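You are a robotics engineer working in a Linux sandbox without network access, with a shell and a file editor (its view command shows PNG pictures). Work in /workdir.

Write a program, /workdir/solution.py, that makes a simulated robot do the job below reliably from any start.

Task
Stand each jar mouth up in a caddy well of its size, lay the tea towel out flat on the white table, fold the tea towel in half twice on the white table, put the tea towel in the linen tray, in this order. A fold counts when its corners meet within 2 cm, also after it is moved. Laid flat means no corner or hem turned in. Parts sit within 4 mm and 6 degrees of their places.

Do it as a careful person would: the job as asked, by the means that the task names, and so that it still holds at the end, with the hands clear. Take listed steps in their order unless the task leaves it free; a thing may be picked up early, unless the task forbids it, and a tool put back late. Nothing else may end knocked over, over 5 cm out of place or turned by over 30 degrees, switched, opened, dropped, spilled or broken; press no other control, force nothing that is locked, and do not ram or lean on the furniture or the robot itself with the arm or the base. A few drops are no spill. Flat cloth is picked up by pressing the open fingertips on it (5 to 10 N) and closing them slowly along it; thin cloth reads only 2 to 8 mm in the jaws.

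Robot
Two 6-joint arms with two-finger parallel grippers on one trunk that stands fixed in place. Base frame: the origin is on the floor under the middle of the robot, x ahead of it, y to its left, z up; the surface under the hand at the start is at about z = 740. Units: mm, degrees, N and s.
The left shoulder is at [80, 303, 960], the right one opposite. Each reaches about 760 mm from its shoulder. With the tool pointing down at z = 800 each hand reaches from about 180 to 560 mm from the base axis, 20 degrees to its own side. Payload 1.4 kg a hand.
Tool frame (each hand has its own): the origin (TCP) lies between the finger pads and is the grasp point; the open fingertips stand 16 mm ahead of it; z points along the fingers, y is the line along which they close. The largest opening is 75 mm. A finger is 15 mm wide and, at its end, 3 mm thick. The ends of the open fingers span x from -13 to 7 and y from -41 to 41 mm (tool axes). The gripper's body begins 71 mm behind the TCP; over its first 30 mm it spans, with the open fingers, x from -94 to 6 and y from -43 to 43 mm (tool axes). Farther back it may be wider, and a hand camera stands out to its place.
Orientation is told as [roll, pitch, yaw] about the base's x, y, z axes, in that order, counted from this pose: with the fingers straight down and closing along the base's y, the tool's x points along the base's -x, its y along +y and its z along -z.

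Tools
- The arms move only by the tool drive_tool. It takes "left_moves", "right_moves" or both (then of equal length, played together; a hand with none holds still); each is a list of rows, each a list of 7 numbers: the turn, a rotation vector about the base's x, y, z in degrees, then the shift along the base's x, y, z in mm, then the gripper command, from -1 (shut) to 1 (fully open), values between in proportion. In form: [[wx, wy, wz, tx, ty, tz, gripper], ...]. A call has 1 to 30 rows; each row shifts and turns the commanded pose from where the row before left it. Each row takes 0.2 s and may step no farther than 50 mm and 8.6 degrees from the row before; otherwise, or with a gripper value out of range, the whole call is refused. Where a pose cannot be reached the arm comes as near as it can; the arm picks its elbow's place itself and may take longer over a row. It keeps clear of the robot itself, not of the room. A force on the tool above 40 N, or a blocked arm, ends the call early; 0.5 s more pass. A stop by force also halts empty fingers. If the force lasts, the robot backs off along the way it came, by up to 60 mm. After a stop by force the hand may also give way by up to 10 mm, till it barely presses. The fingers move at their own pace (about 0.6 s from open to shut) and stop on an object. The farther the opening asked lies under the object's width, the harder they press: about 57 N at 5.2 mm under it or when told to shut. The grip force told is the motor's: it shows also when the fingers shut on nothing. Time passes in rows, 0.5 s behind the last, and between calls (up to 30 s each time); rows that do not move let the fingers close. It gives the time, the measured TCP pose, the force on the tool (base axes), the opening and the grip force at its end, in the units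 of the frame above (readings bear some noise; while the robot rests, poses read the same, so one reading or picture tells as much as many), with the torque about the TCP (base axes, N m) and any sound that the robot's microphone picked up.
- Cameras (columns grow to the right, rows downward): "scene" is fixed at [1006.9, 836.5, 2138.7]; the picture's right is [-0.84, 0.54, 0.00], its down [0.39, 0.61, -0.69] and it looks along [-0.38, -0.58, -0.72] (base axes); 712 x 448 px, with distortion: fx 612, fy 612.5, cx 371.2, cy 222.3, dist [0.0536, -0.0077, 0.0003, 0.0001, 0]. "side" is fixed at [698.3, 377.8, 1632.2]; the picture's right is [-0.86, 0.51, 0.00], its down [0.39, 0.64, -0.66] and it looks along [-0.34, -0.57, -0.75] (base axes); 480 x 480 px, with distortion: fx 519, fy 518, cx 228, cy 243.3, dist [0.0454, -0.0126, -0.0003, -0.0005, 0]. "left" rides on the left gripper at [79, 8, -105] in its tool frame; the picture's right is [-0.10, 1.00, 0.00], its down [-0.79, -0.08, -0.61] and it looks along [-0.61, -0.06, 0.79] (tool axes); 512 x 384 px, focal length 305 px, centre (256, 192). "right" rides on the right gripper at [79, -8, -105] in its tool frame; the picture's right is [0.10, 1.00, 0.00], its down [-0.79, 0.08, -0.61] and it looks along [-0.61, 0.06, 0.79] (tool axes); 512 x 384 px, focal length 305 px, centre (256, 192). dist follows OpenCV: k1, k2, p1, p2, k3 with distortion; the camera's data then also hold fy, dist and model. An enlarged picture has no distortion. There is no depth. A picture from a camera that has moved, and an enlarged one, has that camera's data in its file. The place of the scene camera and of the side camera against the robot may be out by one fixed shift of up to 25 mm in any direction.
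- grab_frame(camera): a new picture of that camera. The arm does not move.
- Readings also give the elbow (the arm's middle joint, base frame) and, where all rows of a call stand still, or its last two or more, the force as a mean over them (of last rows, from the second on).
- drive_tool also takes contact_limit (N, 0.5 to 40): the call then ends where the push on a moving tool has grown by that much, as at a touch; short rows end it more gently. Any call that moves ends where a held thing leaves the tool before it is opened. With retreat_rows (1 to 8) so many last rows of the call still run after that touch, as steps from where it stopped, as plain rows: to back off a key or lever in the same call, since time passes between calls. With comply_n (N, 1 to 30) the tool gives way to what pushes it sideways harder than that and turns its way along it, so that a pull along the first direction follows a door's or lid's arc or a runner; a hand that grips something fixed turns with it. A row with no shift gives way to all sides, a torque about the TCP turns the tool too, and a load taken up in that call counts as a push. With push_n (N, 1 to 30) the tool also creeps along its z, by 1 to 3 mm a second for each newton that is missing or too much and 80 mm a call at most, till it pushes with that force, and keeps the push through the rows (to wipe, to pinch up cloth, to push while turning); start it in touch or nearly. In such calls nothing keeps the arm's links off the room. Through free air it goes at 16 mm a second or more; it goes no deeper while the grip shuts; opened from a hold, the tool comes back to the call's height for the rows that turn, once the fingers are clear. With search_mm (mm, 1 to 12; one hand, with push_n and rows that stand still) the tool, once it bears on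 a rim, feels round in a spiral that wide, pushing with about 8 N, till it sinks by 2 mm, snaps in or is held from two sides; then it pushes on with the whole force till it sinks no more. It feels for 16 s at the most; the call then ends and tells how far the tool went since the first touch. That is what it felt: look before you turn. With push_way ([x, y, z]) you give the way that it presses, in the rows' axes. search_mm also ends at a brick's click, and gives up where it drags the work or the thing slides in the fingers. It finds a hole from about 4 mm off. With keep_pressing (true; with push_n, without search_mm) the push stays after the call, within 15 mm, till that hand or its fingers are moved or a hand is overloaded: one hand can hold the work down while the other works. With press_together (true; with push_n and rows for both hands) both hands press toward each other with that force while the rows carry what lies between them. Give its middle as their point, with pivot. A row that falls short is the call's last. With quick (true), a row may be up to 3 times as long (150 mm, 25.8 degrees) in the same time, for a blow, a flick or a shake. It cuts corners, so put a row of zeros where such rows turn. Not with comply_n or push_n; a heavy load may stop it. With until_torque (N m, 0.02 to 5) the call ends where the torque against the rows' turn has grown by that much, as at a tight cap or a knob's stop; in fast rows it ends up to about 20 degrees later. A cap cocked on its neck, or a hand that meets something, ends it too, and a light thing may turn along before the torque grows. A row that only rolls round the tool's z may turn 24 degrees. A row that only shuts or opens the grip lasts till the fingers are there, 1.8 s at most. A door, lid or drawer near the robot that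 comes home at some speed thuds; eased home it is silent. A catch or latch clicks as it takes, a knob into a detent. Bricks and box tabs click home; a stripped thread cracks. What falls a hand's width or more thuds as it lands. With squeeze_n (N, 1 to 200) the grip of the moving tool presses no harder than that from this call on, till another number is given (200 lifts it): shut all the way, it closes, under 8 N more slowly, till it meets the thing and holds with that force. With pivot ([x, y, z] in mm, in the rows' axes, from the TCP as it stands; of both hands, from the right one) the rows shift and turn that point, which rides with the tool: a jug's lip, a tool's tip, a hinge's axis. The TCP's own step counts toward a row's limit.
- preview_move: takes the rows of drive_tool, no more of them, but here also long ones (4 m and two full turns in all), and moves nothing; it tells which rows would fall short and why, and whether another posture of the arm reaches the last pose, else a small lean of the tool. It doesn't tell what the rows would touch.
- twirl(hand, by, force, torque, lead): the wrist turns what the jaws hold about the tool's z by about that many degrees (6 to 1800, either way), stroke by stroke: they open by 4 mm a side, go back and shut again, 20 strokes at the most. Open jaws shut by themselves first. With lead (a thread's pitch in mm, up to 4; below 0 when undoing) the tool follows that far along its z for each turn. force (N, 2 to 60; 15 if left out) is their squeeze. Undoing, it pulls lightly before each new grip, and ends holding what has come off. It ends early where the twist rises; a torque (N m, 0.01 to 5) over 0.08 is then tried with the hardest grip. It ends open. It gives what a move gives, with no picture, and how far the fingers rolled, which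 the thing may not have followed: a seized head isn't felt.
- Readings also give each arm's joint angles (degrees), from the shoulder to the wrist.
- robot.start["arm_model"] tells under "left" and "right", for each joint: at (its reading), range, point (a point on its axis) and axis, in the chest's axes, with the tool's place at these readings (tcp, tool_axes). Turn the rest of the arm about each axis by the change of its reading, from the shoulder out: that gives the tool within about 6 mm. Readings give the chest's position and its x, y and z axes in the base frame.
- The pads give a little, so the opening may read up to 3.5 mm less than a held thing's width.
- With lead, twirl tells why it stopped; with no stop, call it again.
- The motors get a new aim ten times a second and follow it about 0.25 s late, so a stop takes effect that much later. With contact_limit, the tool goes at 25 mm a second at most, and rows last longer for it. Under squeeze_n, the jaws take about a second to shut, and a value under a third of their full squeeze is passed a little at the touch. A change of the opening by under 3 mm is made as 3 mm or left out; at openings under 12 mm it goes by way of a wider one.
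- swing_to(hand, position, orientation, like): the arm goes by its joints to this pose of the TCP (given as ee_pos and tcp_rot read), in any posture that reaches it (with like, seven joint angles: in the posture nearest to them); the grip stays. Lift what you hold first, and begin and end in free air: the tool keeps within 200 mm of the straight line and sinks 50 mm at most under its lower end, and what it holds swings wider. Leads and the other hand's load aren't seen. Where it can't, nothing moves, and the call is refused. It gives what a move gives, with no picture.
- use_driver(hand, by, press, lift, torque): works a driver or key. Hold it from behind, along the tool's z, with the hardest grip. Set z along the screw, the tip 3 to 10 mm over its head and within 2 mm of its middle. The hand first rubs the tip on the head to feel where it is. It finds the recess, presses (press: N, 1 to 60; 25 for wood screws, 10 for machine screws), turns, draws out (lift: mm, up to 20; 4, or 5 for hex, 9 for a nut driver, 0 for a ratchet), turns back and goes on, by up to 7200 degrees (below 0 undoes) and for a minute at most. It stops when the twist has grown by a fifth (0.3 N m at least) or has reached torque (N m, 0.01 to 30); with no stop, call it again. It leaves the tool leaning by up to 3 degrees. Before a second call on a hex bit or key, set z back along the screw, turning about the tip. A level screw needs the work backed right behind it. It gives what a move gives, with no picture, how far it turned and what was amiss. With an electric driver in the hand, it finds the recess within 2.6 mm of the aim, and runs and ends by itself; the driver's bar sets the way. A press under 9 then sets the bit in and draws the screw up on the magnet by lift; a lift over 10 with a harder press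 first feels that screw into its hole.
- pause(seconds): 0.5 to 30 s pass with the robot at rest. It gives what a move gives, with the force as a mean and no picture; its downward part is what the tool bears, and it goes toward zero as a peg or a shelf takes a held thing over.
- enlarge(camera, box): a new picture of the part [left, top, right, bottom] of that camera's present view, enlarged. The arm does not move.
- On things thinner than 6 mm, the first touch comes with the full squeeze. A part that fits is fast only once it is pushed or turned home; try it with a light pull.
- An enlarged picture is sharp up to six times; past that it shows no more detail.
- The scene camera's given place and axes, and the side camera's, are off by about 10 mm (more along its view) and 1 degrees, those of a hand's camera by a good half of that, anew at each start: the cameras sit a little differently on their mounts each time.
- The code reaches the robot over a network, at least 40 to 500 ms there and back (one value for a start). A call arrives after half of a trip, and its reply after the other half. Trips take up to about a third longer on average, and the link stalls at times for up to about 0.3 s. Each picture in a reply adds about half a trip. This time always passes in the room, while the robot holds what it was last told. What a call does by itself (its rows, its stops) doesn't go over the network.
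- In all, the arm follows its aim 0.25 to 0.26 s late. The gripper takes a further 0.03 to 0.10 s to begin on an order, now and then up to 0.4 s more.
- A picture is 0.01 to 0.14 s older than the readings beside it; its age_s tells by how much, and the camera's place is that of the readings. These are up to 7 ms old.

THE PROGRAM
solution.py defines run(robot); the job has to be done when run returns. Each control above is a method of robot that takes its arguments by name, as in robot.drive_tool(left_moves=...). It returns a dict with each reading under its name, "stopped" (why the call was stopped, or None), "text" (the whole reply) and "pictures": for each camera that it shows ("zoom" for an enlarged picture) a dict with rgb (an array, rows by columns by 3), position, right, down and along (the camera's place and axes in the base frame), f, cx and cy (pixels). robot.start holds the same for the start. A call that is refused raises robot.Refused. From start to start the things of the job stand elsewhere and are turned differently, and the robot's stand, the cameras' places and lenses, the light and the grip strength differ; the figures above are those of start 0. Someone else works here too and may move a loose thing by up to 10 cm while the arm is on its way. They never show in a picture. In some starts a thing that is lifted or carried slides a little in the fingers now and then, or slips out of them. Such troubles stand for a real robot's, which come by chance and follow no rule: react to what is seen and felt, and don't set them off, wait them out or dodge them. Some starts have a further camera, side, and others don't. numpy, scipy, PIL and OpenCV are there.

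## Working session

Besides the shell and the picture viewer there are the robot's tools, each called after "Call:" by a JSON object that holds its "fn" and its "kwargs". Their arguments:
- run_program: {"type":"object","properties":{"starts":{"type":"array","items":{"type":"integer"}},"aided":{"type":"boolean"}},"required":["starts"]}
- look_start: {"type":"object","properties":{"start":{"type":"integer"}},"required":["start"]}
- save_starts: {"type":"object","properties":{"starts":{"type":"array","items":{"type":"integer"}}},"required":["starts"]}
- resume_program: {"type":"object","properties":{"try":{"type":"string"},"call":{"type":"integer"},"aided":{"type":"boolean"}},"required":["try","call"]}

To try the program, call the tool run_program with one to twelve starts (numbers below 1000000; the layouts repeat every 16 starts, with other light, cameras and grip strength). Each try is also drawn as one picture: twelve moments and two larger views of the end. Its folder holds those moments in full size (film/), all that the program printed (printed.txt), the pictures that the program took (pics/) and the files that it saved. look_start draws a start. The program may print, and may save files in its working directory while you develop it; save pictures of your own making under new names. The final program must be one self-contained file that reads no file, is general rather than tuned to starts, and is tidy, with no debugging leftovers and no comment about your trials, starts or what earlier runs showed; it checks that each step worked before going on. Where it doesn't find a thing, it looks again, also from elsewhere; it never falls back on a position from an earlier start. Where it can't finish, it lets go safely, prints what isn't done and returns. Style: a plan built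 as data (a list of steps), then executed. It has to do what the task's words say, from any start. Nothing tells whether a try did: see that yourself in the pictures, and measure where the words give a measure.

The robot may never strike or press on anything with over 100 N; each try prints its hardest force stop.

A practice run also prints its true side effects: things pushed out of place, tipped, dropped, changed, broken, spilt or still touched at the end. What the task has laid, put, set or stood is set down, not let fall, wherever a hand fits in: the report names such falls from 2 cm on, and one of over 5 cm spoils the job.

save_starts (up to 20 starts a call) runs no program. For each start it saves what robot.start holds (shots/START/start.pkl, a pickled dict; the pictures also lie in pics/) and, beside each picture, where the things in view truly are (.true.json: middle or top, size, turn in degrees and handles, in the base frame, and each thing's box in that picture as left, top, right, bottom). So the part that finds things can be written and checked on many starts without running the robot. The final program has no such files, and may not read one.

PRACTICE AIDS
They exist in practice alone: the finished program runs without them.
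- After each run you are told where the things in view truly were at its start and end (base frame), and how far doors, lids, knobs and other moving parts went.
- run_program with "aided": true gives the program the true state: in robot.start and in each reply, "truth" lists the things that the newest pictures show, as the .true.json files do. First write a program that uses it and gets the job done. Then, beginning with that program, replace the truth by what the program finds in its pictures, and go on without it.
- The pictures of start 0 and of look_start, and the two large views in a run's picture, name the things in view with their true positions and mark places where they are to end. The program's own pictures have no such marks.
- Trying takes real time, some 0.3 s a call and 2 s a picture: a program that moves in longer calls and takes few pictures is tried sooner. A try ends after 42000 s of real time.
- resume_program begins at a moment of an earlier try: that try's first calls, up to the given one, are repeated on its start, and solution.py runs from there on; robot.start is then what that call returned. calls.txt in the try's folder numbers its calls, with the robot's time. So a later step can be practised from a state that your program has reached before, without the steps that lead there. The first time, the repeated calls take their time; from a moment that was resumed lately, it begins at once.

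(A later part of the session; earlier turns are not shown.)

```bash
cd /workdir; cat src/72_towel_haul.py
```

```text
# ------------------------------------------------------------------------------- hauling the towel

HOVER, NEAR, LOOSE_HOLD = 70.0, 20.0, 20.0
HAND_ANGLES = [np.arange(-75, 76, 15) * DEG, np.arange(-70, 91, 10) * DEG, np.arange(-60, 61, 15) * DEG]
SUBSTEPS, TOP = 6, 4


@dataclass
class Pinch:
    """How the fingers take up cloth and put it down.

    They come down this far open, with their middle `lead` outward of the point at which they meet,
    which lies `depth` inside the cloth. They press with `force`, the outer finger lower by the angle
    `cant`, and stay open by `bulk` at least when they have caught enough. `strictness` tells how much
    the direction in which they close matters, `firmness` how much their slant does and `within` how
    much the place does. They draw the cloth over the table by `drag` and let go at the height `drop`.
    """
    opening: float
    lead: float
    strictness: float
    within: float
    drop: float
    depth: float = 35.0
    drag: float = 70.0
    force: float = 4.0
    bulk: float = 1.4
    cant: float = 0.0
    firmness: float = 1.0


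CORNER_PINCH = Pinch(opening=54, lead=27, strictness=3, within=6, drop=28, cant=2.5 * DEG)
TIP_PINCH = Pinch(opening=70, lead=35, strictness=0.5, within=10, drop=28, depth=52, cant=3 * DEG)
TOP_LAYER_PINCH = Pinch(opening=42, lead=0, strictness=3, within=4, drop=25)
MIDDLE_PINCH = Pinch(opening=42, lead=0, strictness=6, within=2.5, drop=13, drag=120, force=7)
DOUBLE_CORNER_PINCH = Pinch(opening=64, lead=32, strictness=6, within=3, drop=20, force=6, bulk=1, cant=3.2 * DEG, firmness=5)
CREASE_PINCH = Pinch(opening=72, lead=0, strictness=12, within=2.5, drop=10, drag=140, force=8, cant=-3 * DEG)
HOOK = Pinch(opening=46, lead=0, strictness=12, within=1.5, drop=14, cant=58 * DEG, firmness=15)
RESTING_TOUCH = Pinch(opening=14, lead=0, strictness=0.1, within=15, drop=0, force=2)
WIDE_TOUCH = Pinch(opening=70, lead=0, strictness=30, within=8, drop=0, force=2, firmness=30)
TOWING_PINCH = Pinch(opening=54, lead=27, strictness=6, within=4, drop=16, depth=31, force=8, bulk=3, cant=4 * DEG)


@dataclass
class Pull:
    """What one hand does with the towel.

    The fingers meet at the first point of the track, let go at its last point and then move on by
    `sweep`. `outward` is the heading of the line of the fingers that is wanted at each point, and
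    `flips` are the ways round that the hand may be. By `mark` its camera checks the first point.
    """
    arm: Arm
    kind: Pinch
    track: np.ndarray
    outward: np.ndarray
    sweep: np.ndarray
    mark: Patch | None = None
    flips: tuple = (0.0, np.pi)
    tilt: np.ndarray | float = 0.0
    roll: np.ndarray | float = 0.0

    def attitude(self, outward, tilt, roll, flip, twist, lean, cant):
        wanted = turn_about(2, outward + np.pi / 2 + twist) @ turn_about(0, self.kind.cant + tilt) @ turn_about(2, flip + roll)
        return wanted @ turn_about(0, cant) @ attitude(0, lean)


def cheapest_sequence(costs, axes, weight):
    """The cheapest way through one grid of costs after the other; steps cost their square.

    It never moves along the first axis. Returns the cost and the values of the axes on the way.
    """
    totals = [costs[0]]
    for cost in costs[1:]:
        total = totals[-1]
        for index, axis in enumerate(axes[1:], 1):
            steps = weight * (axis[:, None] - axis) ** 2
            total = np.moveaxis((np.moveaxis(total, index, -1)[..., None] + steps).min(axis=-2), -1, index)
        totals.append(total + cost)
    grid = np.stack(np.meshgrid(*axes, indexing="ij"), axis=-1).reshape(-1, len(axes))
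    way = [grid[totals[-1].argmin()]]
    for total in totals[-2::-1]:
        steps = np.where(grid[:, 0] == way[0][0], weight * norm(grid - way[0]) ** 2, np.inf)
        way.insert(0, grid[(total.ravel() + steps).argmin()])
    return totals[-1].min(), np.array(way)


class Haul:
    """One or two hands pinch the towel, take it along their tracks and let go of it.

    A hand's path has a station every SUBSTEPS: over the first point of its track, at each point,
    at the end of the sweep and over that.
    """

    def __init__(self, station, *pulls):
        self.station, self.rig, self.room = station, station.rig, station.room
        self.pulls, self.arms = {pull.arm: pull for pull in pulls}, [pull.arm for pull in pulls]
        self.paths, costs = {}, {}
        for pull in pulls * len(pulls):
            costs[pull.arm], self.paths[pull.arm] = self.steer(pull)
            self.cost = sum(costs.values())
            if self.cost > 1e3 or len(self.paths) == len(pulls) and self.mutual_gap > 20:
                return
        self.cost += 1e3 * (self.mutual_gap < 8)

    def gap(self, arm, joints, other, index):
        return gap_between(arm, joints, other, self.paths[other][index], [self.pulls[a].kind.opening for a in (arm, other)])

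    @property
    def mutual_gap(self):
        arm, other = self.arms[0], self.arms[-1]
        return np.inf if arm is other else self.gap(arm, self.paths[arm], other, slice(None)).min()

    def steer(self, pull):
        """The cost and the joint path of the best attitudes of a hand along its track."""
        arm, other, kind = pull.arm, self.rig.other(pull.arm), pull.kind
        spot, beyond = pull.track[0] + kind.lead * heading(pull.outward[0]), pull.track[-1] + pull.sweep
        tips = np.vstack([spot + HOVER * UP, spot, pull.track[1:], beyond, beyond + HOVER * UP])
        wanted = np.pad(np.column_stack(np.broadcast_arrays(pull.outward, pull.tilt, pull.roll)), ((1, 2), (0, 0)), mode="edge")
        axes, costs = [np.array(pull.flips), *HAND_ANGLES], []
        flip, twist, lean, cant = np.meshgrid(*axes, indexing="ij")
        for index, tip in enumerate(tips):
            joints = arm.reach_tip(tip, pull.attitude(*wanted[index], flip, twist, lean, cant))
            margin = 6 + 2 * arm.slack(joints) / DEG
            usable = (margin > 6) & ((index != 1) | (cant == 0))
            for opening in np.linspace(kind.opening, 0, 4 if index == 1 else 1):
                margin[usable] = np.minimum(margin[usable], self.room.clearance(arm, joints[usable], opening) - 4)
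            usable &= margin > 0
            if not usable.any():
                return np.inf, None
            if other in self.paths:
                gaps = self.gap(arm, joints[usable], other, index * SUBSTEPS)
                margin[usable] = np.minimum(margin[usable], np.maximum(gaps - 14, (gaps - 14) / 6))
            posture = kind.strictness * twist ** 2 + kind.firmness * (cant ** 2 + 0.3 * lean ** 2)
            posture *= 3 if index in (1, len(tips) - 3) else 0.3
            costs.append(np.where(usable, 3 * np.exp(-np.maximum(margin, -20) / 7) + posture, 1e4))
        cost, angles = cheapest_sequence(costs, axes, 2.0)
        stations = np.arange(len(tips)) * SUBSTEPS
        steps = resample(np.column_stack([tips, wanted, angles]), stations, np.arange(stations[-1] + 1))
        path = arm.reach_tip(steps[:, :3], pull.attitude(*steps[:, 3:].T))
        is_sound = (arm.slack(path).min() > -2.5 * DEG and abs(np.diff(path, axis=0)).max() < 20 * DEG
                    and self.room.clearance(arm, path, kind.opening).min() > 2)
        return cost + 1e3 * (not is_sound), path

    def posture(self, arm, station, shift=0.0):
        """An arm's posture at a station of its path, with the hand shifted."""
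        return arm.shift_tip(self.paths[arm][station * SUBSTEPS - (station < 0)], shift)

    @property
    def turn(self):
        """The angle by which the haul turns the towel."""
        one, *others = self.pulls.values()
        headings = bearing(one.track - others[0].track) if others else one.outward
        return headings[-1] - headings[0]

    def hover(self, arms):
        for arm in arms:
            arm.opening = self.pulls[arm].kind.opening
            self.station.travel(arm, self.paths[arm][0], rest=2)

    def sight(self, arm):
        """How far the cloth lies beside where a hand expects it, as far as its camera can tell."""
        mark = self.pulls[arm].mark
        if not mark:
            return np.zeros(3)
        view = self.station.look(self.station.cameras[arm.name])
        findings = [replace(mark, corner=mark.corner + rise * UP).locate(view) for rise in range(-9, 10, 3)]
        match, shift = max(findings, key=lambda finding: finding[0])
        return shift * (match > 0.6)

    def shift(self, arm, shift, first=0):
        self.paths[arm][first:] = arm.shift_tip(self.paths[arm][first:], shift)

    def approach(self, towel):
        station = self.station
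        station.park(*[arm for arm in station.arms if arm not in self.arms] or self.arms[1:])
        self.hover(self.arms)
        if any(map(towel.has_moved, station.watch(surroundings(towel.outline, 60)))):
            raise Trouble("the tea towel has been moved")
        for arm in self.arms:
            self.shift(arm, self.sight(arm))

    def press(self, arms, force):
        """Presses open fingertips on their spots; those that come down beside them try again."""
        shifts = {arm: np.zeros(3) for arm in arms}
        for attempt in range(4):
            self.rig.follow({arm: straight(arm, arm.joints, self.posture(arm, 1, shift + NEAR * UP))
                             for arm, shift in shifts.items()}, speed=0.4, rest=0)
            self.rig.follow({arm: [self.posture(arm, 1, shift - 3 * UP)] for arm, shift in shifts.items()},
                            speed=0.15, press=force, rest=2)
            misses = {arm: at_height(arm.tip - arm.tip_at(self.posture(arm, 1)), 0.0) for arm in shifts}
            shifts = {arm: shifts[arm] - 0.8 * miss for arm, miss in misses.items()
                      if norm(miss) > self.pulls[arm].kind.within + attempt}
            if not shifts:
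                return

    def shut(self, aims, opening=0.0):
        """Closes jaws at some aims, going on when the gathering cloth is taken for a slip."""
        for _ in range(3):
            with suppress(Slip):
                self.rig.send({arm: [aim] * 2 for arm, aim in aims.items()}, [opening] * 2)
                return

    def lift(self, arms, height):
        with suppress(Slip):
            self.rig.follow({arm: [arm.shift_tip(arm.joints, height * UP)] for arm in arms}, rest=2)

    def gather(self, arms, kind):
        """Closes pressed fingers slowly along the cloth, keeping up the push."""
        aims = {}
        for arm in arms:
            tool = arm.pose[1]
            line = at_height(tool[:, 1], 0.0) * (tool[:, 1] @ heading(self.pulls[arm].outward[0]))
            canted = arm.reach_tip(arm.tip, tilted(0.6 * kind.cant * line) @ tool)
            aims[arm] = arm.aim + np.outer(np.linspace(0.3, 1, 5), arm.shift_tip(canted, -kind.lead * line) - arm.joints)
        with suppress(Slip):
            self.rig.send(aims, np.linspace(kind.opening, LOOSE_HOLD, 5))
        for opening in (LOOSE_HOLD, 0.0):
            self.shut({arm: aim[-1] for arm, aim in aims.items()}, opening)

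    def pinch(self, arms):
        """Takes up the cloth, trying again and harder where the fingers catch too little."""
        kind = self.pulls[arms[0]].kind
        for attempt in range(4):
            self.press(arms, kind.force + 1.5 * attempt)
            self.gather(arms, kind)
            self.lift(arms, 10)
            arms = [arm for arm in arms if arm.width < kind.bulk]
            if not arms:
                return
            self.rig.follow({arm: [self.posture(arm, 1, NEAR * UP)] for arm in arms}, speed=0.3)
            self.rig.set_jaws(dict.fromkeys(arms, kind.opening))
        raise Trouble("the fingers do not catch the towel")

    def advance(self, first, last, speed=0.6):
        """Follows a part of the paths; cloth that slips from one hand in the air is still laid down by the other."""
        parts = {arm: path[first:last + 1] for arm, path in self.paths.items()}
        try:
            self.rig.follow(parts, speed, rest=2)
        except Slip:
            reached = first + sum(norm(part - arm.joints) for arm, part in parts.items()).argmin()
            if reached < 2.5 * SUBSTEPS:
                raise
            self.advance(reached, last, speed)

    def span(self, index):
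        return norm(np.subtract(*(arm.tip_at(path[index]) for arm, path in self.paths.items())))

    def stretch(self, first, last):
        """Parts the hands along their paths till the cloth holds them back, and keeps them that far apart."""
        one, two = self.arms
        steps = int(np.clip(np.ceil((self.span(last) - self.span(first)) / 35), 1, last - first))
        for index in np.linspace(first, last, steps + 1)[1:].round().astype(int):
            self.advance(index, index, speed=0.3)
            if self.span(index) - norm(one.tip - two.tip) > 22:
                break
        inward = unit(two.tip - one.tip) * max(self.span(last) - norm(one.tip - two.tip), 0) / 2
        self.shift(one, inward, last)
        self.shift(two, -inward, last)

    def carry(self):
        first, top = 2 * SUBSTEPS, (TOP + 1) * SUBSTEPS
        if len(self.arms) == 2:
            self.advance(first, top)
            first = top + SUBSTEPS
            self.stretch(top, first)
        self.advance(first, -2 * SUBSTEPS - 1)
        self.rig.settle({arm: self.posture(arm, -2) for arm in self.arms}, within=6, tries=1)

    def release(self, arms, opening=None):
        self.rig.set_jaws({arm: opening or self.pulls[arm].kind.opening for arm in arms})
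        self.rig.follow({arm: self.paths[arm][-2 * SUBSTEPS:] for arm in arms}, speed=0.35)

    def run(self, towel):
        self.approach(towel)
        self.pinch(self.arms)
        self.carry()
        self.release(self.arms)


class Hooking(Haul):
    """The second hand lifts a corner of the towel, so that the first can put a finger under all layers,
    run it along the edge and shut on it there."""

    def run(self, towel):
        hook, helper = self.arms
        self.approach(towel)
        self.pinch([helper])
        for first, last, speed in ((2, 3, 0.4), (3, 6, 0.2)):
            self.advance(first * SUBSTEPS, last * SUBSTEPS, speed)
            self.rig.settle({hook: self.posture(hook, last)}, within=HOOK.within, tries=3)
        across = hook.pose[1][:, 1]
        onto_lower_finger = self.posture(hook, 6, -0.3 * HOOK.opening * np.sign(across[2]) * across)
        with suppress(Slip):
            self.rig.follow({hook: [onto_lower_finger]}, speed=0.15, opening=4.0)
        self.shut({hook: hook.aim})
        self.rig.follow({helper: self.paths[helper][6 * SUBSTEPS:-2 * SUBSTEPS]}, speed=0.3)
        self.release([helper])
        if hook.width < HOOK.bulk:
            raise Trouble("the finger does not get under the towel")


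class Doubling(Haul):
    """Lifts the halved towel by its middle line. A pinch at its open side would take the top layer alone,
    so the first hand hooks it there; the second then pinches the crease."""

    def __init__(self, station, hook, pinch, hooking):
        super().__init__(station, hook, pinch)
        self.hooking, self.cost = hooking, self.cost + hooking.cost

    def gather(self, arms, kind):
        """The stiff crease is pushed up into an arch, and that is gripped clear of the table."""
        (arm,) = arms
        with suppress(Slip):
            self.rig.send({arm: [arm.aim] * 5}, np.linspace(kind.opening, kind.opening / 2, 5))
        raised = arm.shift_tip(arm.joints, 10 * UP)
        with suppress(Slip):
            self.rig.follow({arm: [(arm.joints + raised) / 2]})
            self.rig.settle({arm: raised}, within=3, tries=3)
        self.shut({arm: arm.aim})

    def run(self, towel):
        hook, helper = self.arms
        self.station.park(helper)
        self.hover([hook])
        self.hooking.shift(hook, self.sight(hook))
        self.hooking.run(towel)
        self.hover([helper])
        self.shift(helper, self.sight(helper))
        self.pinch([helper])
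        self.carry()
        self.release([hook], 14.0)
        self.release([helper])


class Slide(Haul):
    """Fingertips that rest on the towel move all its layers over the table together."""

    def run(self, towel):
        force = self.pulls[self.arms[0]].kind.force
        self.approach(towel)
        self.press(self.arms, force)
        self.rig.follow({arm: path[SUBSTEPS:-2 * SUBSTEPS] for arm, path in self.paths.items()},
                        speed=0.4, press=force, rest=2, sliding=True)
        self.rig.follow({arm: arm.shift_tip(np.tile(arm.joints, (3, 1)), np.outer([15, 40, HOVER], UP))
                         for arm in self.arms}, speed=0.4)


@dataclass
class Option:
    """A haul that is not worked out yet, with a rough cost."""
    cost: float
    pulls: list
    make: Callable = Haul

    def __lt__(self, other):
        return self.cost < other.cost


def best_haul(station, options, enough=5):
    """The best of the first few options that the arms can carry out."""
    found = []
    for option in sorted(options):
        haul = option.make(station, *option.pulls)
        if haul.cost < 1e3:
            found.append((option.cost + haul.cost, haul))
        if len(found) == enough:
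            break
    return min(found, key=lambda pair: pair[0], default=(0, None))[1]
```

```bash
cd /workdir; cat src/74_towel_steps.py src/80_plan.py
```

```text
# -------------------------------------------------------------- spreading, folding and putting away

GRIP_INWARD, SLIDE_LAG = 13.0, 7 * DEG
CREASE_ROLL, DOUBLE_CREASE_ROLL = 4.0, 14.0
HOOK_ABOVE = np.array([25, 21, 18, 16, 15, 15, 14, 10, 7, 5, 5])
HOOK_AHEAD = np.array([13, 13, 10, 8, 8, 8, 8, 10, 14, 18, 18])
HOOK_TILT = np.array([0, 2, 16, 26, 26, 26, 26, 26, 20, 14, 12]) * DEG
HOOK_ROLL = np.array([0, 0, 18, 45, 65, 65, 65, 67, 73, 82, 85]) * DEG


def reach_cost(room, arm, points):
    """Roughly how awkward it is for a hand to work at some points."""
    radius = norm((points - arm.base)[..., :2])
    free = [room.free_space(at_height(points, z)) - needed for z, needed in ((TABLE_Z + 50, 25), (TRUNK_BOTTOM + 25, 35))]
    return 3 * np.exp(-np.min([*free, (625 - radius) / 3, (radius - 190) / 2], axis=0).clip(min=-200) / 15)


def working_cost(room, arms, points):
    """Roughly how awkward it is for one or two hands to work at their points at the same time."""
    cost = sum(reach_cost(room, arm, spots) for arm, spots in zip(arms, points))
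    if len(arms) == 2:
        forearms = ([(spots + share * (arm.base - spots))[..., :2] for share in (0, 0.22, 0.45)]
                    for arm, spots in zip(arms, points))
        cost += 3 * np.exp((140 - np.min([norm(a - b) for a, b in itertools.product(*forearms)], axis=0)) / 35)
        line, middle = points[0] - points[1], (points[0] + points[1]) / 2
        best_line = np.pi / 2 - 0.7 * bearing(middle)
        cost += (wrap(bearing(line) - best_line, np.pi) * 600 / (norm(line) + 1)) ** 2
    return cost


def hook_cost(arm, point, inward):
    """How awkward it is for a hand to lie on its side at a point, with its fingers pointing `inward`."""
    spoke = (point - arm.base)[..., :2]
    beyond = np.minimum(abs(norm(spoke) - 455) - 160, 200)
    return (wrap(arm.side * (bearing(spoke) - bearing(inward)) - 66 * DEG) / (12 * DEG)) ** 2 + 4 * np.exp(beyond / 25)


def far_cost(arm, point, line, reach):
    """How awkward it is to pinch along a line beyond `reach`, where the hand has to lean, which it can only across that line."""
    spoke = at_height(point - arm.base, 0.0)
    return 3 * np.exp(np.minimum(norm(spoke) - reach - 100 * norm(np.cross(unit(spoke), unit(line))), 200) / 25)


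def best_places(room, outline, facing, cost_of, count=5):
    """Poses (cost, middle, axes) for a shape on the table: clear of all else, and little turned.

    The outline is given in the shape's own axes, which now have the heading `facing`. `cost_of`
    is handed a function that places such points in all poses, and gives the further cost of each.
    """
    middles, axes = table_points(room.table, 20), turn_about(2, np.arange(0, 360, 10) * DEG)
    middles = middles[room.open_table(middles) > 70]

    def placed(points):
        return middles[:, None, None] + at_height(points, 0.0) @ np.swapaxes(axes, 1, 2)

    grid = Grid(room.table.middle, 800, 5)
    gaps = sample(np.float32(room.open_table(at_height(grid.points, TABLE_Z))), grid.to_cells(placed(outline)), -300)
    costs = 3 * np.exp((12.0 - gaps.min(axis=-1).astype(float)) / 15)
    costs += 1.5 * wrap(bearing(axes[..., 0]) - facing) ** 2 + cost_of(placed)
    for _ in range(count if len(middles) else 0):
        spot, turn = np.unravel_index(costs.argmin(), costs.shape)
        yield costs[spot, turn], middles[spot], axes[turn]
        costs[np.outer(norm(middles - middles[spot]) < 50, axes[:, :, 0] @ axes[turn, :, 0] > 0.9)] = np.inf


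def laying_track(start, end, way, hang, kind):
    """Lifts cloth that hangs this far clear of the table, halts there, then trails it down taut along `way`."""
    heights = [hang + 20, hang - 6, *kind.drop + (hang - kind.drop) * np.array([0.78, 0.45, 0.04, 0])]
    descent = end - np.outer([1, 0.94, 0.6, 0.32, 0.1, 0], (hang + kind.drag) * way) + np.outer(heights, UP)
    rise = np.array([[0, 0], [0.02, 0.12], [0.22, 0.45], [0.58, 0.8], [1, 1]])
    return np.vstack([start + (descent[0] - start) * rise[:, [0, 0, 1]], descent])


def round_shoulder(arm, track):
    """The track with its rise bent round an arm's shoulder, and the angle by which the arm swivels."""
    ends, track = at_height(track[[0, TOP]] - arm.base, 0.0), track.copy()
    swivels, radii = (np.interp([0.28, 0.62], (0, 1), values) for values in (bearing(ends), norm(ends)))
    track[2:TOP] = at_height(arm.base + heading(swivels) * np.maximum(radii, 390)[:, None], track[2:TOP, 2] + 30)
    return track, np.diff(bearing(ends))[0]


def laying_pulls(arms, kind, grips, outwards, along, track, way, span=None):
    """The pulls that take a held line along a track and turn it across `way`, and a cost for crossed arms."""
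    track, swivel = round_shoulder(arms[0], track) if len(arms) == 1 else (track, 0.0)
    places, turn = (grips - grips.mean(axis=0)) @ along, swivel + wrap(bearing(left_of(way)) - bearing(along) - swivel)
    parted = places * span / np.ptp(places) if span else places
    turns, is_past_top = np.interp(np.arange(len(track)), [1, TOP], [0, turn]), np.arange(len(track)) > TOP
    line = heading(bearing(along) + turns)
    pulls = [Pull(arm, kind, track + line * np.where(is_past_top, late, early)[:, None], bearing(outward) + turns,
                  (12 if span else 28) * way + 6 * np.sign(late) * line[-1] + 11 * UP)
             for arm, outward, early, late in zip(arms, outwards, places, parted)]
    return pulls, np.exp(5 * (line @ unit(arms[0].base - arms[-1].base)).max())


def lays(station, grips, outwards, along, size, kind, span=None, hook=None):
    """Ways to pinch the towel at some points, lift it and lay it on the table with the held line leading.

    The cloth comes to lie left of that line, which runs `along`, and is expected to have this size,
    along the line and across it. With a `span`, two hands pull it taut and part by that much at most.
    `hook` is the number of the hand that lies on its side, if one does.
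    """
    room, front, options = station.room, size[1] / 2, []
    hang = np.hypot(size[1], size[0] / 2 * (len(grips) == 1)) - (18 if kind is MIDDLE_PINCH else GRIP_INWARD)
    ahead, behind = max(0.3 * kind.drag, 0), max(0.7 * kind.drag, -60)
    outline = rectangle_outline((front + (ahead + behind) / 2, size[0] / 2), 0, 40, None, 0).points + [(ahead - behind) / 2, 0, 0]

    def cost_of(arms, placed):
        sides = np.linspace(-0.5, 0.5, len(arms)) * (span or np.ptp(grips @ along))
        stops = [placed([(x, y) for x in (front, -front, front - hang - kind.drag)]) for y in sides]
        cost, ends = working_cost(room, arms, stops).sum(axis=-1), placed([(front - 15, 0), (15 - front, 0)])
        if hook is not None:
            cost += hook_cost(arms[hook], stops[hook], stops[1 - hook] - stops[hook]).mean(axis=-1)
        elif kind is not MIDDLE_PINCH and (size[0] > size[1] or len(arms) == 1):
            cost += 2 * working_cost(room, station.arms, [ends, ends[..., ::-1, :]]).min(axis=-1)
        return cost

    for arms in itertools.permutations(station.arms, len(grips)):
        if hook is not None and arms[hook].side * (grips[hook] - grips[1 - hook])[1] < 0:
            continue
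        for placing, middle, axes in best_places(room, outline, bearing(along) - np.pi / 2, partial(cost_of, arms)):
            way = axes[:, 0]
            track = laying_track(grips.mean(axis=0), middle + (front - 18) * way, way, hang, kind)
            pulls, crossing = laying_pulls(arms, kind, grips, outwards, along, track, way, span)
            options.append(Option(working_cost(room, arms, grips) + placing + crossing, pulls))
    return options


def corner_grip(towel, end, along, inward, depth):
    """Where to pinch the corner from which a hem runs `along`."""
    x, y = np.array([along, inward]) @ (towel.points - end).T
    across = y[(abs(x - depth) < 8) & (y > -25)].min(initial=25) + GRIP_INWARD
    return end + across * inward + along * (x[(abs(y - across) < 6) & (x > -25)].min(initial=25) + depth)


def hem_spreads(station, towel, start, end, kind):
    along = unit(end - start)
    grips = np.array([corner_grip(towel, point, way * along, left_of(along), kind.depth) for point, way in ((start, 1), (end, -1))])
    size = (TOWEL_LENGTH, TOWEL_WIDTH) if norm(end - start) > TOWEL_WIDTH + 15 else (TOWEL_WIDTH, TOWEL_LENGTH)
    return lays(station, grips, (-along, along), unit(grips[1] - grips[0]), size, kind, size[0] - 2 * kind.depth + 25)


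def tip_spreads(station, towel, tips, kind):
    """Ways to stretch the towel between two of its tips or, by one tip, to bring it within reach of both hands."""
    outwards = np.array([unit(tip - towel.points[norm(towel.points - tip) < 70].mean(axis=0)) for tip in tips])
    grips = tips - kind.depth * outwards
    if len(tips) == 1:
        return lays(station, grips, outwards, left_of(outwards[0]), (TOWEL_WIDTH / 2, TOWEL_LENGTH), kind)
    return [option for order in ([0, 1], [1, 0]) for option in lays(
        station, grips[order], outwards[order], unit(grips[order[1]] - grips[order[0]]),
        (TOWEL_LENGTH + 50, TOWEL_WIDTH), kind, TOWEL_LENGTH + 45)]


def spreads(station, towel, held, peeling=False):
    """Lists of ways to open the towel, the most promising first; none takes it just where it was last held."""
    def is_new(*points):
        return any(norm(held - point).min(initial=1e3) > 75 for point in points)

    hems = [hem for hem in towel.hems()
            if hem.alignment > 0.28 and 220 < norm(hem.end - hem.start) < 1.05 * TOWEL_LENGTH and is_new(hem.start, hem.end)]
    for drag in (CORNER_PINCH.drag, 20, -70):
        kind = replace(TOP_LAYER_PINCH if peeling else CORNER_PINCH, drag=drag)
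        yield [replace(option, cost=option.cost + hem.flaw / 8) for hem in hems
               for option in hem_spreads(station, towel, hem.start, hem.end, kind)]
    pairs = sorted(itertools.combinations(towel.tips(), 2), key=lambda pair: -norm(pair[0] - pair[1]))
    for tips in [pair for pair in pairs if is_new(*pair)][:3] + [[tip] for tip in towel.tips()]:
        yield tip_spreads(station, towel, np.array(tips), TOP_LAYER_PINCH if peeling else TIP_PINCH)


def middle_lines(corners):
    """The shorter middle line of an oblong, either way round: its ends, its direction and the size of the half."""
    sides = side_lengths(corners)
    for side in np.argsort(sides)[:2]:
        first, second, third, fourth = np.roll(corners, -side, axis=0)
        ends = np.array([first + fourth, second + third]) / 2
        yield ends, unit(ends[1] - ends[0]), (sides[side], sides[side - 1] / 2)


def halvings(station, oblong):
    """Ways to halve the flat towel: lifted by its middle line and pulled taut, it hangs and lies down folded."""
    options = []
    for ends, along, size in middle_lines(oblong.corners):
        inwards, across = np.array([along, -along]), left_of(along)
        for option in lays(station, ends + 18 * inwards + CREASE_ROLL * across, [across] * 2, along, size, MIDDLE_PINCH, size[0] - 14):
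            for pull, end, inward in zip(option.pulls, ends, inwards):
                pull.mark = Patch(at_height(end - 5 * CHECK * across, CLOTH_Z), np.array([across, inward]), oblong.pale, (5 * CHECK, 26))
            options.append(option)
    return options


def hook_pull(pull, pinch):
    """A pull made over for a hook. The crease forms ahead of it, and the other hand has cloth gathered in its jaws."""
    line = unit(at_height(pull.track - pinch.track, 0.0))
    ahead = left_of(line) * np.sign(left_of(line[-1]) @ pull.sweep)
    track = pull.track + np.outer(HOOK_ABOVE, UP) + HOOK_AHEAD[:, None] * ahead
    track[:2, 2] = TABLE_Z + np.array([27, 35])
    sense = np.sign(left_of(line[-1]) @ ahead[-1])
    return Pull(pull.arm, HOOK, track, np.unwrap(bearing(line)), 45 * line[-1] + 14 * UP, tilt=HOOK_TILT, roll=-sense * HOOK_ROLL)


def hooking_pulls(hook, helper):
    """The pulls that bring a hook to the start of its own, from the corner that its mark counts from."""
    corner, (along, inward) = at_height(hook.mark.corner, TABLE_Z), hook.mark.hems
    axes, entry = np.array([along, inward, UP]), (corner - hook.track[0]) @ along + 70
    plough = [*[(entry, -80, 30)] * 2, (entry, -72, 3), (entry, 10, 3), (0.6 * entry, 6, 2), (0, 0, 0), (0, 0, 0)]
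    peel = [(15, 52, 0), (15, 48, 12), *[(23, 30, 55)] * 3, (21, 30, 45), (17, 36, DOUBLE_CORNER_PINCH.drop)]
    outward = np.full(len(peel), bearing(-inward))
    return [Pull(hook.arm, HOOK, hook.track[0] + plough @ axes, outward, 0 * UP, flips=hook.flips),
            Pull(helper, DOUBLE_CORNER_PINCH, corner + peel @ axes, outward, 12 * UP - 10 * along, replace(hook.mark, spot=(26, 26)))]


def doublings(station, oblong):
    """Ways to fold the halved towel again by its middle line, laying it away from the robot with the hook's camera behind."""
    ends, along, size = max(middle_lines(oblong.corners), key=lambda line: -left_of(line[1])[0])
    order, near, options, hooking = np.argsort(ends @ oblong.front), left_of(along), [], None
    edge, inward = ends[order[0]], unit(ends[order[1]] - ends[order[0]])
    mark = Patch(at_height(edge + 4 * CHECK * near, CLOTH_Z + 3), np.array([-near, inward]), oblong.pale, (4 * CHECK, 26))
    grips = ends + np.outer(np.array([28, 42])[order] * [1, -1], along) + DOUBLE_CREASE_ROLL * near
    for drag, penalty in ((CREASE_PINCH.drag, 0), (70, 8)):
        for option in lays(station, grips, [near] * 2, along, size, replace(CREASE_PINCH, drag=drag), size[0] - 48, order[0]):
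            pinch = replace(option.pulls[order[1]], mark=replace(mark, spot=(4 * CHECK, 140)))
            hook = replace(hook_pull(option.pulls[order[0]], pinch), mark=mark, flips=(np.pi * (near @ left_of(inward) < 0),))
            hooking = hooking or Hooking(station, *hooking_pulls(hook, pinch.arm))
            if hooking.cost > 1e3:
                return []
            options.append(Option(option.cost + penalty, [hook, pinch, hooking], Doubling))
    return options


def towings(station, oblong):
    """Ways to tow the folded towel over the rim into the tray, by the middle of its first crease."""
    tray, (middle, axes, half) = station.room.tray, oblong.frame
    grip = middle + (half[0] - TOWING_PINCH.depth) * axes[:, 0]
    grip[2] = TRAY_FLOOR if tray.outside(grip) < 0 else TABLE_Z
    way = max(heading(tray.place[2] + np.arange(4) * np.pi / 2), key=lambda way: way @ (tray.middle - middle + 100 * axes[:, 0]))
    end = at_height(tray.middle, TRAY_FLOOR) + (half[0] - TOWING_PINCH.depth + 10) * way
    curve = CubicHermiteSpline([0, 1], [grip, end], norm(end - grip) * np.array([axes[:, 0], way]))
    shares, heights = [0, 0.04, 0.11, 0.27, 0.46, 0.64, 0.79, 0.91, 1], [0, 12, 30, 47, 47, 46, 40, 30, TOWING_PINCH.drop]
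    track, headings = curve(shares) + np.outer(heights, UP), np.unwrap(bearing(curve(shares, 1)))
    return [Option(reach_cost(station.room, arm, track).max(), [Pull(arm, TOWING_PINCH, track, headings, 5 * way + 10 * UP)])
            for arm in station.arms if np.ptp(headings) < 75 * DEG]


def halving_cost(station, placed):
    """How awkward it is to halve a flat towel whose length runs along its own x."""
    spots = [placed([(0, y)]) for y in (TOWEL_WIDTH / 2 - 20, 20 - TOWEL_WIDTH / 2)]
    return 2 * np.min([working_cost(station.room, arms, spots).sum(axis=-1) for arms in itertools.permutations(station.arms)], axis=0)


def towing_cost(station, placed):
    """How crooked the way into the tray is for a towel whose first crease faces its own x."""
    tray, middle, edge = station.room.tray, placed([(0, 0)])[..., 0, :], placed([(TOWEL_LENGTH / 4, 0)])[..., 0, :]
    onward = bearing(tray.middle - edge)
    return 8 * (wrap(onward - bearing(edge - middle)) ** 2 + wrap(onward - tray.place[2], np.pi / 2) ** 2)


def doubling_cost(station, placed):
    """How awkward it is to fold a halved towel whose crease faces its own x, and to tow it from there."""
    costs = []
    for hook, helper in itertools.permutations(station.arms):
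        spots = [(-70, 0), (55, 0), (55, 100), (-45, 140), (-110, 70), (-200, 80), (-200, -40), (-290, 80), (-290, -40)]
        edge, crease, beside, corner, entry, *hand = np.moveaxis(placed(spots * np.array([1, -hook.side])), -2, 0)
        inward, room_for_hand = crease - edge, station.room.free_space(at_height(hand, TABLE_Z + 75)).min(axis=0)
        costs.append(sum(hook_cost(hook, point, inward) / 2 for point in (edge, entry))
                     + far_cost(helper, crease, beside - crease, 545) + far_cost(helper, corner, inward, 510)
                     + sum(reach_cost(station.room, helper, point) for point in (crease, corner)) + 3 * np.exp((30 - room_for_hand) / 20))
    return np.min(costs, axis=0) + np.minimum(towing_cost(station, placed), 40) / 4


def resting_pulls(station, middles, turns, half, facing):
    """Pulls that move a towel along with some middles and turns: a small one by one hand, any other by two."""
    for angle in np.arange(0, 360, 15) * DEG:
        if half.max() < 125:
            yield from ([Pull(arm, WIDE_TOUCH, middles, angle + turns, 10 * UP, flips=(0.0,))] for arm in station.arms)
        else:
            radius = ((half - 25) / (abs(heading(angle - facing)[:2]) + 1e-6)).min()
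            spokes = heading(angle + turns) * (radius + 5 * np.sign(np.arange(len(turns))))[:, None]
            yield [Pull(arm, RESTING_TOUCH, track, angle + np.pi / 2 + 0.5 * (turns + turns.mean()), 10 * UP)
                   for arm, track in zip(station.arms, [middles + spokes, middles - spokes])]


def better_places(station, oblong, ways, cost_of, gain):
    """Up to two poses (cost, middle, axes) in which the towel lies better for one of the `ways`, by `gain` at least."""
    def haul_cost(moved):
        haul = best_haul(station, sorted(ways(station, moved))[:8], enough=2)
        return haul.cost / 2 if haul else np.inf

    (middle, axes, half), places, present = oblong.frame, [], haul_cost(oblong)
    limit = cost_of(station, lambda points: middle + at_height(points, 0.0) @ axes.T) + present - gain
    outline = rectangle_outline(half, 0, 40, None, 0).points
    for cost, *pose in best_places(station.room, outline, bearing(axes[:, 0]), partial(cost_of, station), 30):
        if cost + min(present, 10) > limit or len(places) == 2:
            break
        cost += haul_cost(oblong.moved(*pose))
        places += [(cost, *pose)] * int(cost < limit)
    return places


def slides(station, oblong, places, part):
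    """Ways to slide and turn the towel to one of some places, or a part of the way there."""
    room, options, shares = station.room, [], np.linspace(0, 1, 6)
    middle, axes, half = oblong.frame
    facing, outline = bearing(axes[:, 0]), rectangle_outline(half, 0, 40, None, 0).points
    for placing, goal, goal_axes in places:
        turn = np.clip(part * wrap(bearing(goal_axes[:, 0]) - facing), -100 * DEG, 100 * DEG)
        turns, middles = shares * (turn + np.clip(turn, -SLIDE_LAG, SLIDE_LAG)), middle + np.outer(part * shares, goal - middle)
        swept = middles[:, None] + outline @ np.swapaxes(turn_about(2, facing + turns), 1, 2)
        placing += 3 * np.exp(-room.open_table(swept).min() / 10)
        for pulls in resting_pulls(station, middles, turns, half, facing):
            arms, tracks = [pull.arm for pull in pulls], [pull.track for pull in pulls]
            crossing = np.exp(-5 * unit(tracks[0] - tracks[-1])[:, 1].min())
            options.append(Option(placing + crossing + working_cost(room, arms, tracks).max(), pulls, Slide))
    return sorted(options)[:40]


@dataclass
class Shape:
    """The least and the greatest short and long sides of an oblong, and how ragged it may be."""
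    least: tuple
    most: tuple
    raggedness: float

    def fits(self, towel):
        return (towel.sides > self.least).all() and (towel.sides < self.most).all() and towel.raggedness < self.raggedness


FLAT = Shape((299, 377), (325, 404), 16)
HALVED = Shape((175, 295), (203, 325), 18)
QUARTERED = Shape((125, 165), (175, 215), 22)


class TowelWork:
    """The steps with the towel. After each haul it is looked at anew; `closed_side` is the way that its first crease faces."""

    def __init__(self, station):
        self.station, self.held, self.closed_side = station, np.zeros((0, 3)), np.zeros(3)

    @cached_property
    def towel(self):
        return see_towel(self.station, self.station.room.towel)

    def haul(self, choices):
        """Carries out the best haul from the first list of ways that has a feasible one."""
        station, towel = self.station, self.towel
        haul = next(filter(None, (best_haul(station, options) for options in choices)), None)
        del self.towel
        if not haul:
            raise Trouble("the tea towel is out of reach")
        self.held, station.room.towel = np.zeros((0, 3)), table_points(station.room.table)[:, :2]
        try:
            haul.run(towel)
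        except Trouble:
            station.let_go()
            return
        pulls = list(haul.pulls.values())
        self.held = at_height([pull.track[-1] for pull in pulls], TABLE_Z)
        tracks = [pull.track[min(TOP + 2, len(pull.track) - 2):] for pull in pulls]
        station.room.towel = surroundings(np.linspace(tracks[0], tracks[-1], 6), 70)[:, :2]
        self.closed_side = turn_about(2, haul.turn) @ self.closed_side
        if pulls[0].kind is MIDDLE_PINCH:
            self.closed_side = unit(at_height(sum(pull.sweep for pull in pulls), 0.0))

    def haul_in_place(self, ways, front, cost_of, patience):
        """Carries out one of the `ways`, or else a slide, if the towel lies awkwardly for them."""
        station, oblong = self.station, Oblong(self.towel.corners, front, self.towel.pale_way())
        slide = partial(slides, station, oblong, better_places(station, oblong, ways, cost_of, 3.0 * 2 ** patience))
        self.haul(choice() for choice in (partial(slide, 1), partial(slide, 0.5), partial(ways, station, oblong)))

    def spread(self):
        peeling = False
        for _ in range(10):
            if FLAT.fits(self.towel):
                return
            peeling = not peeling and self.towel.area < 0.62 * TOWEL_AREA and self.towel.raggedness < 30
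            self.haul(spreads(self.station, self.towel, self.held, peeling))
        if not FLAT.fits(self.towel):
            raise Trouble("the tea towel does not come to lie flat")

    def halve(self):
        for attempt in range(5):
            if FLAT.fits(self.towel):
                length = max(np.diff(self.towel.corners, axis=0), key=norm)
                self.haul_in_place(halvings, length, halving_cost, attempt)
        if not HALVED.fits(self.towel):
            raise Trouble("the corners of the first fold do not meet")

    def quarter(self):
        for attempt in range(6):
            if HALVED.fits(self.towel):
                self.haul_in_place(doublings, self.closed_side, doubling_cost, attempt)
        if not QUARTERED.fits(self.towel):
            raise Trouble("the corners of the second fold do not meet")

    def stow(self):
        station, room = self.station, self.station.room
        for attempt in range(6):
            locate_tray(station, station.overlook(station.arms, room.tray.middle + square_steps(240, 60)))
            self.haul_in_place(towings, self.closed_side, towing_cost, attempt)
            locate_tray(station, self.towel.views)
            if not QUARTERED.fits(self.towel):
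                raise Trouble("the folds have come apart")
            if room.tray.outside(self.towel.outline).max() < 0:
                return
        raise Trouble("the tea towel does not lie within the tray")


# ---------------------------------------------------------------------------------------- the plan

@dataclass
class Step:
    """A part of the job. If it fails and has tries left, the work goes on `back` steps before it."""
    aim: str
    action: Callable
    tries: int = 1
    back: int = 0


def make_plan(station):
    towel = TowelWork(station)
    return [
        Step("find the things on the table", partial(survey, station), tries=3),
        Step("stand the jars in the caddy", partial(stand_jars, station)),
        Step("lay the tea towel out flat", towel.spread, tries=2),
        Step("fold the tea towel in half", towel.halve, tries=4, back=1),
        Step("fold the tea towel in half again", towel.quarter, tries=3, back=2),
        Step("put the tea towel in the linen tray", towel.stow, tries=3, back=3),
        Step("take the hands clear", station.park, tries=2),
    ]


def run(robot):
    station = Station(robot)
    plan, done = make_plan(station), 0
    while done < len(plan):
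        step = plan[done]
        try:
            step.action()
            done += 1
        except (Trouble, ValueError, IndexError, cv2.error) as trouble:
            step.tries -= 1
            with suppress(Trouble):
                station.let_go()
                station.park()
            if not step.tries:
                print(f"Not done: {'; '.join(step.aim for step in plan[done:-1] or plan[-1:])} ({trouble}).")
                return
            done -= step.back
```

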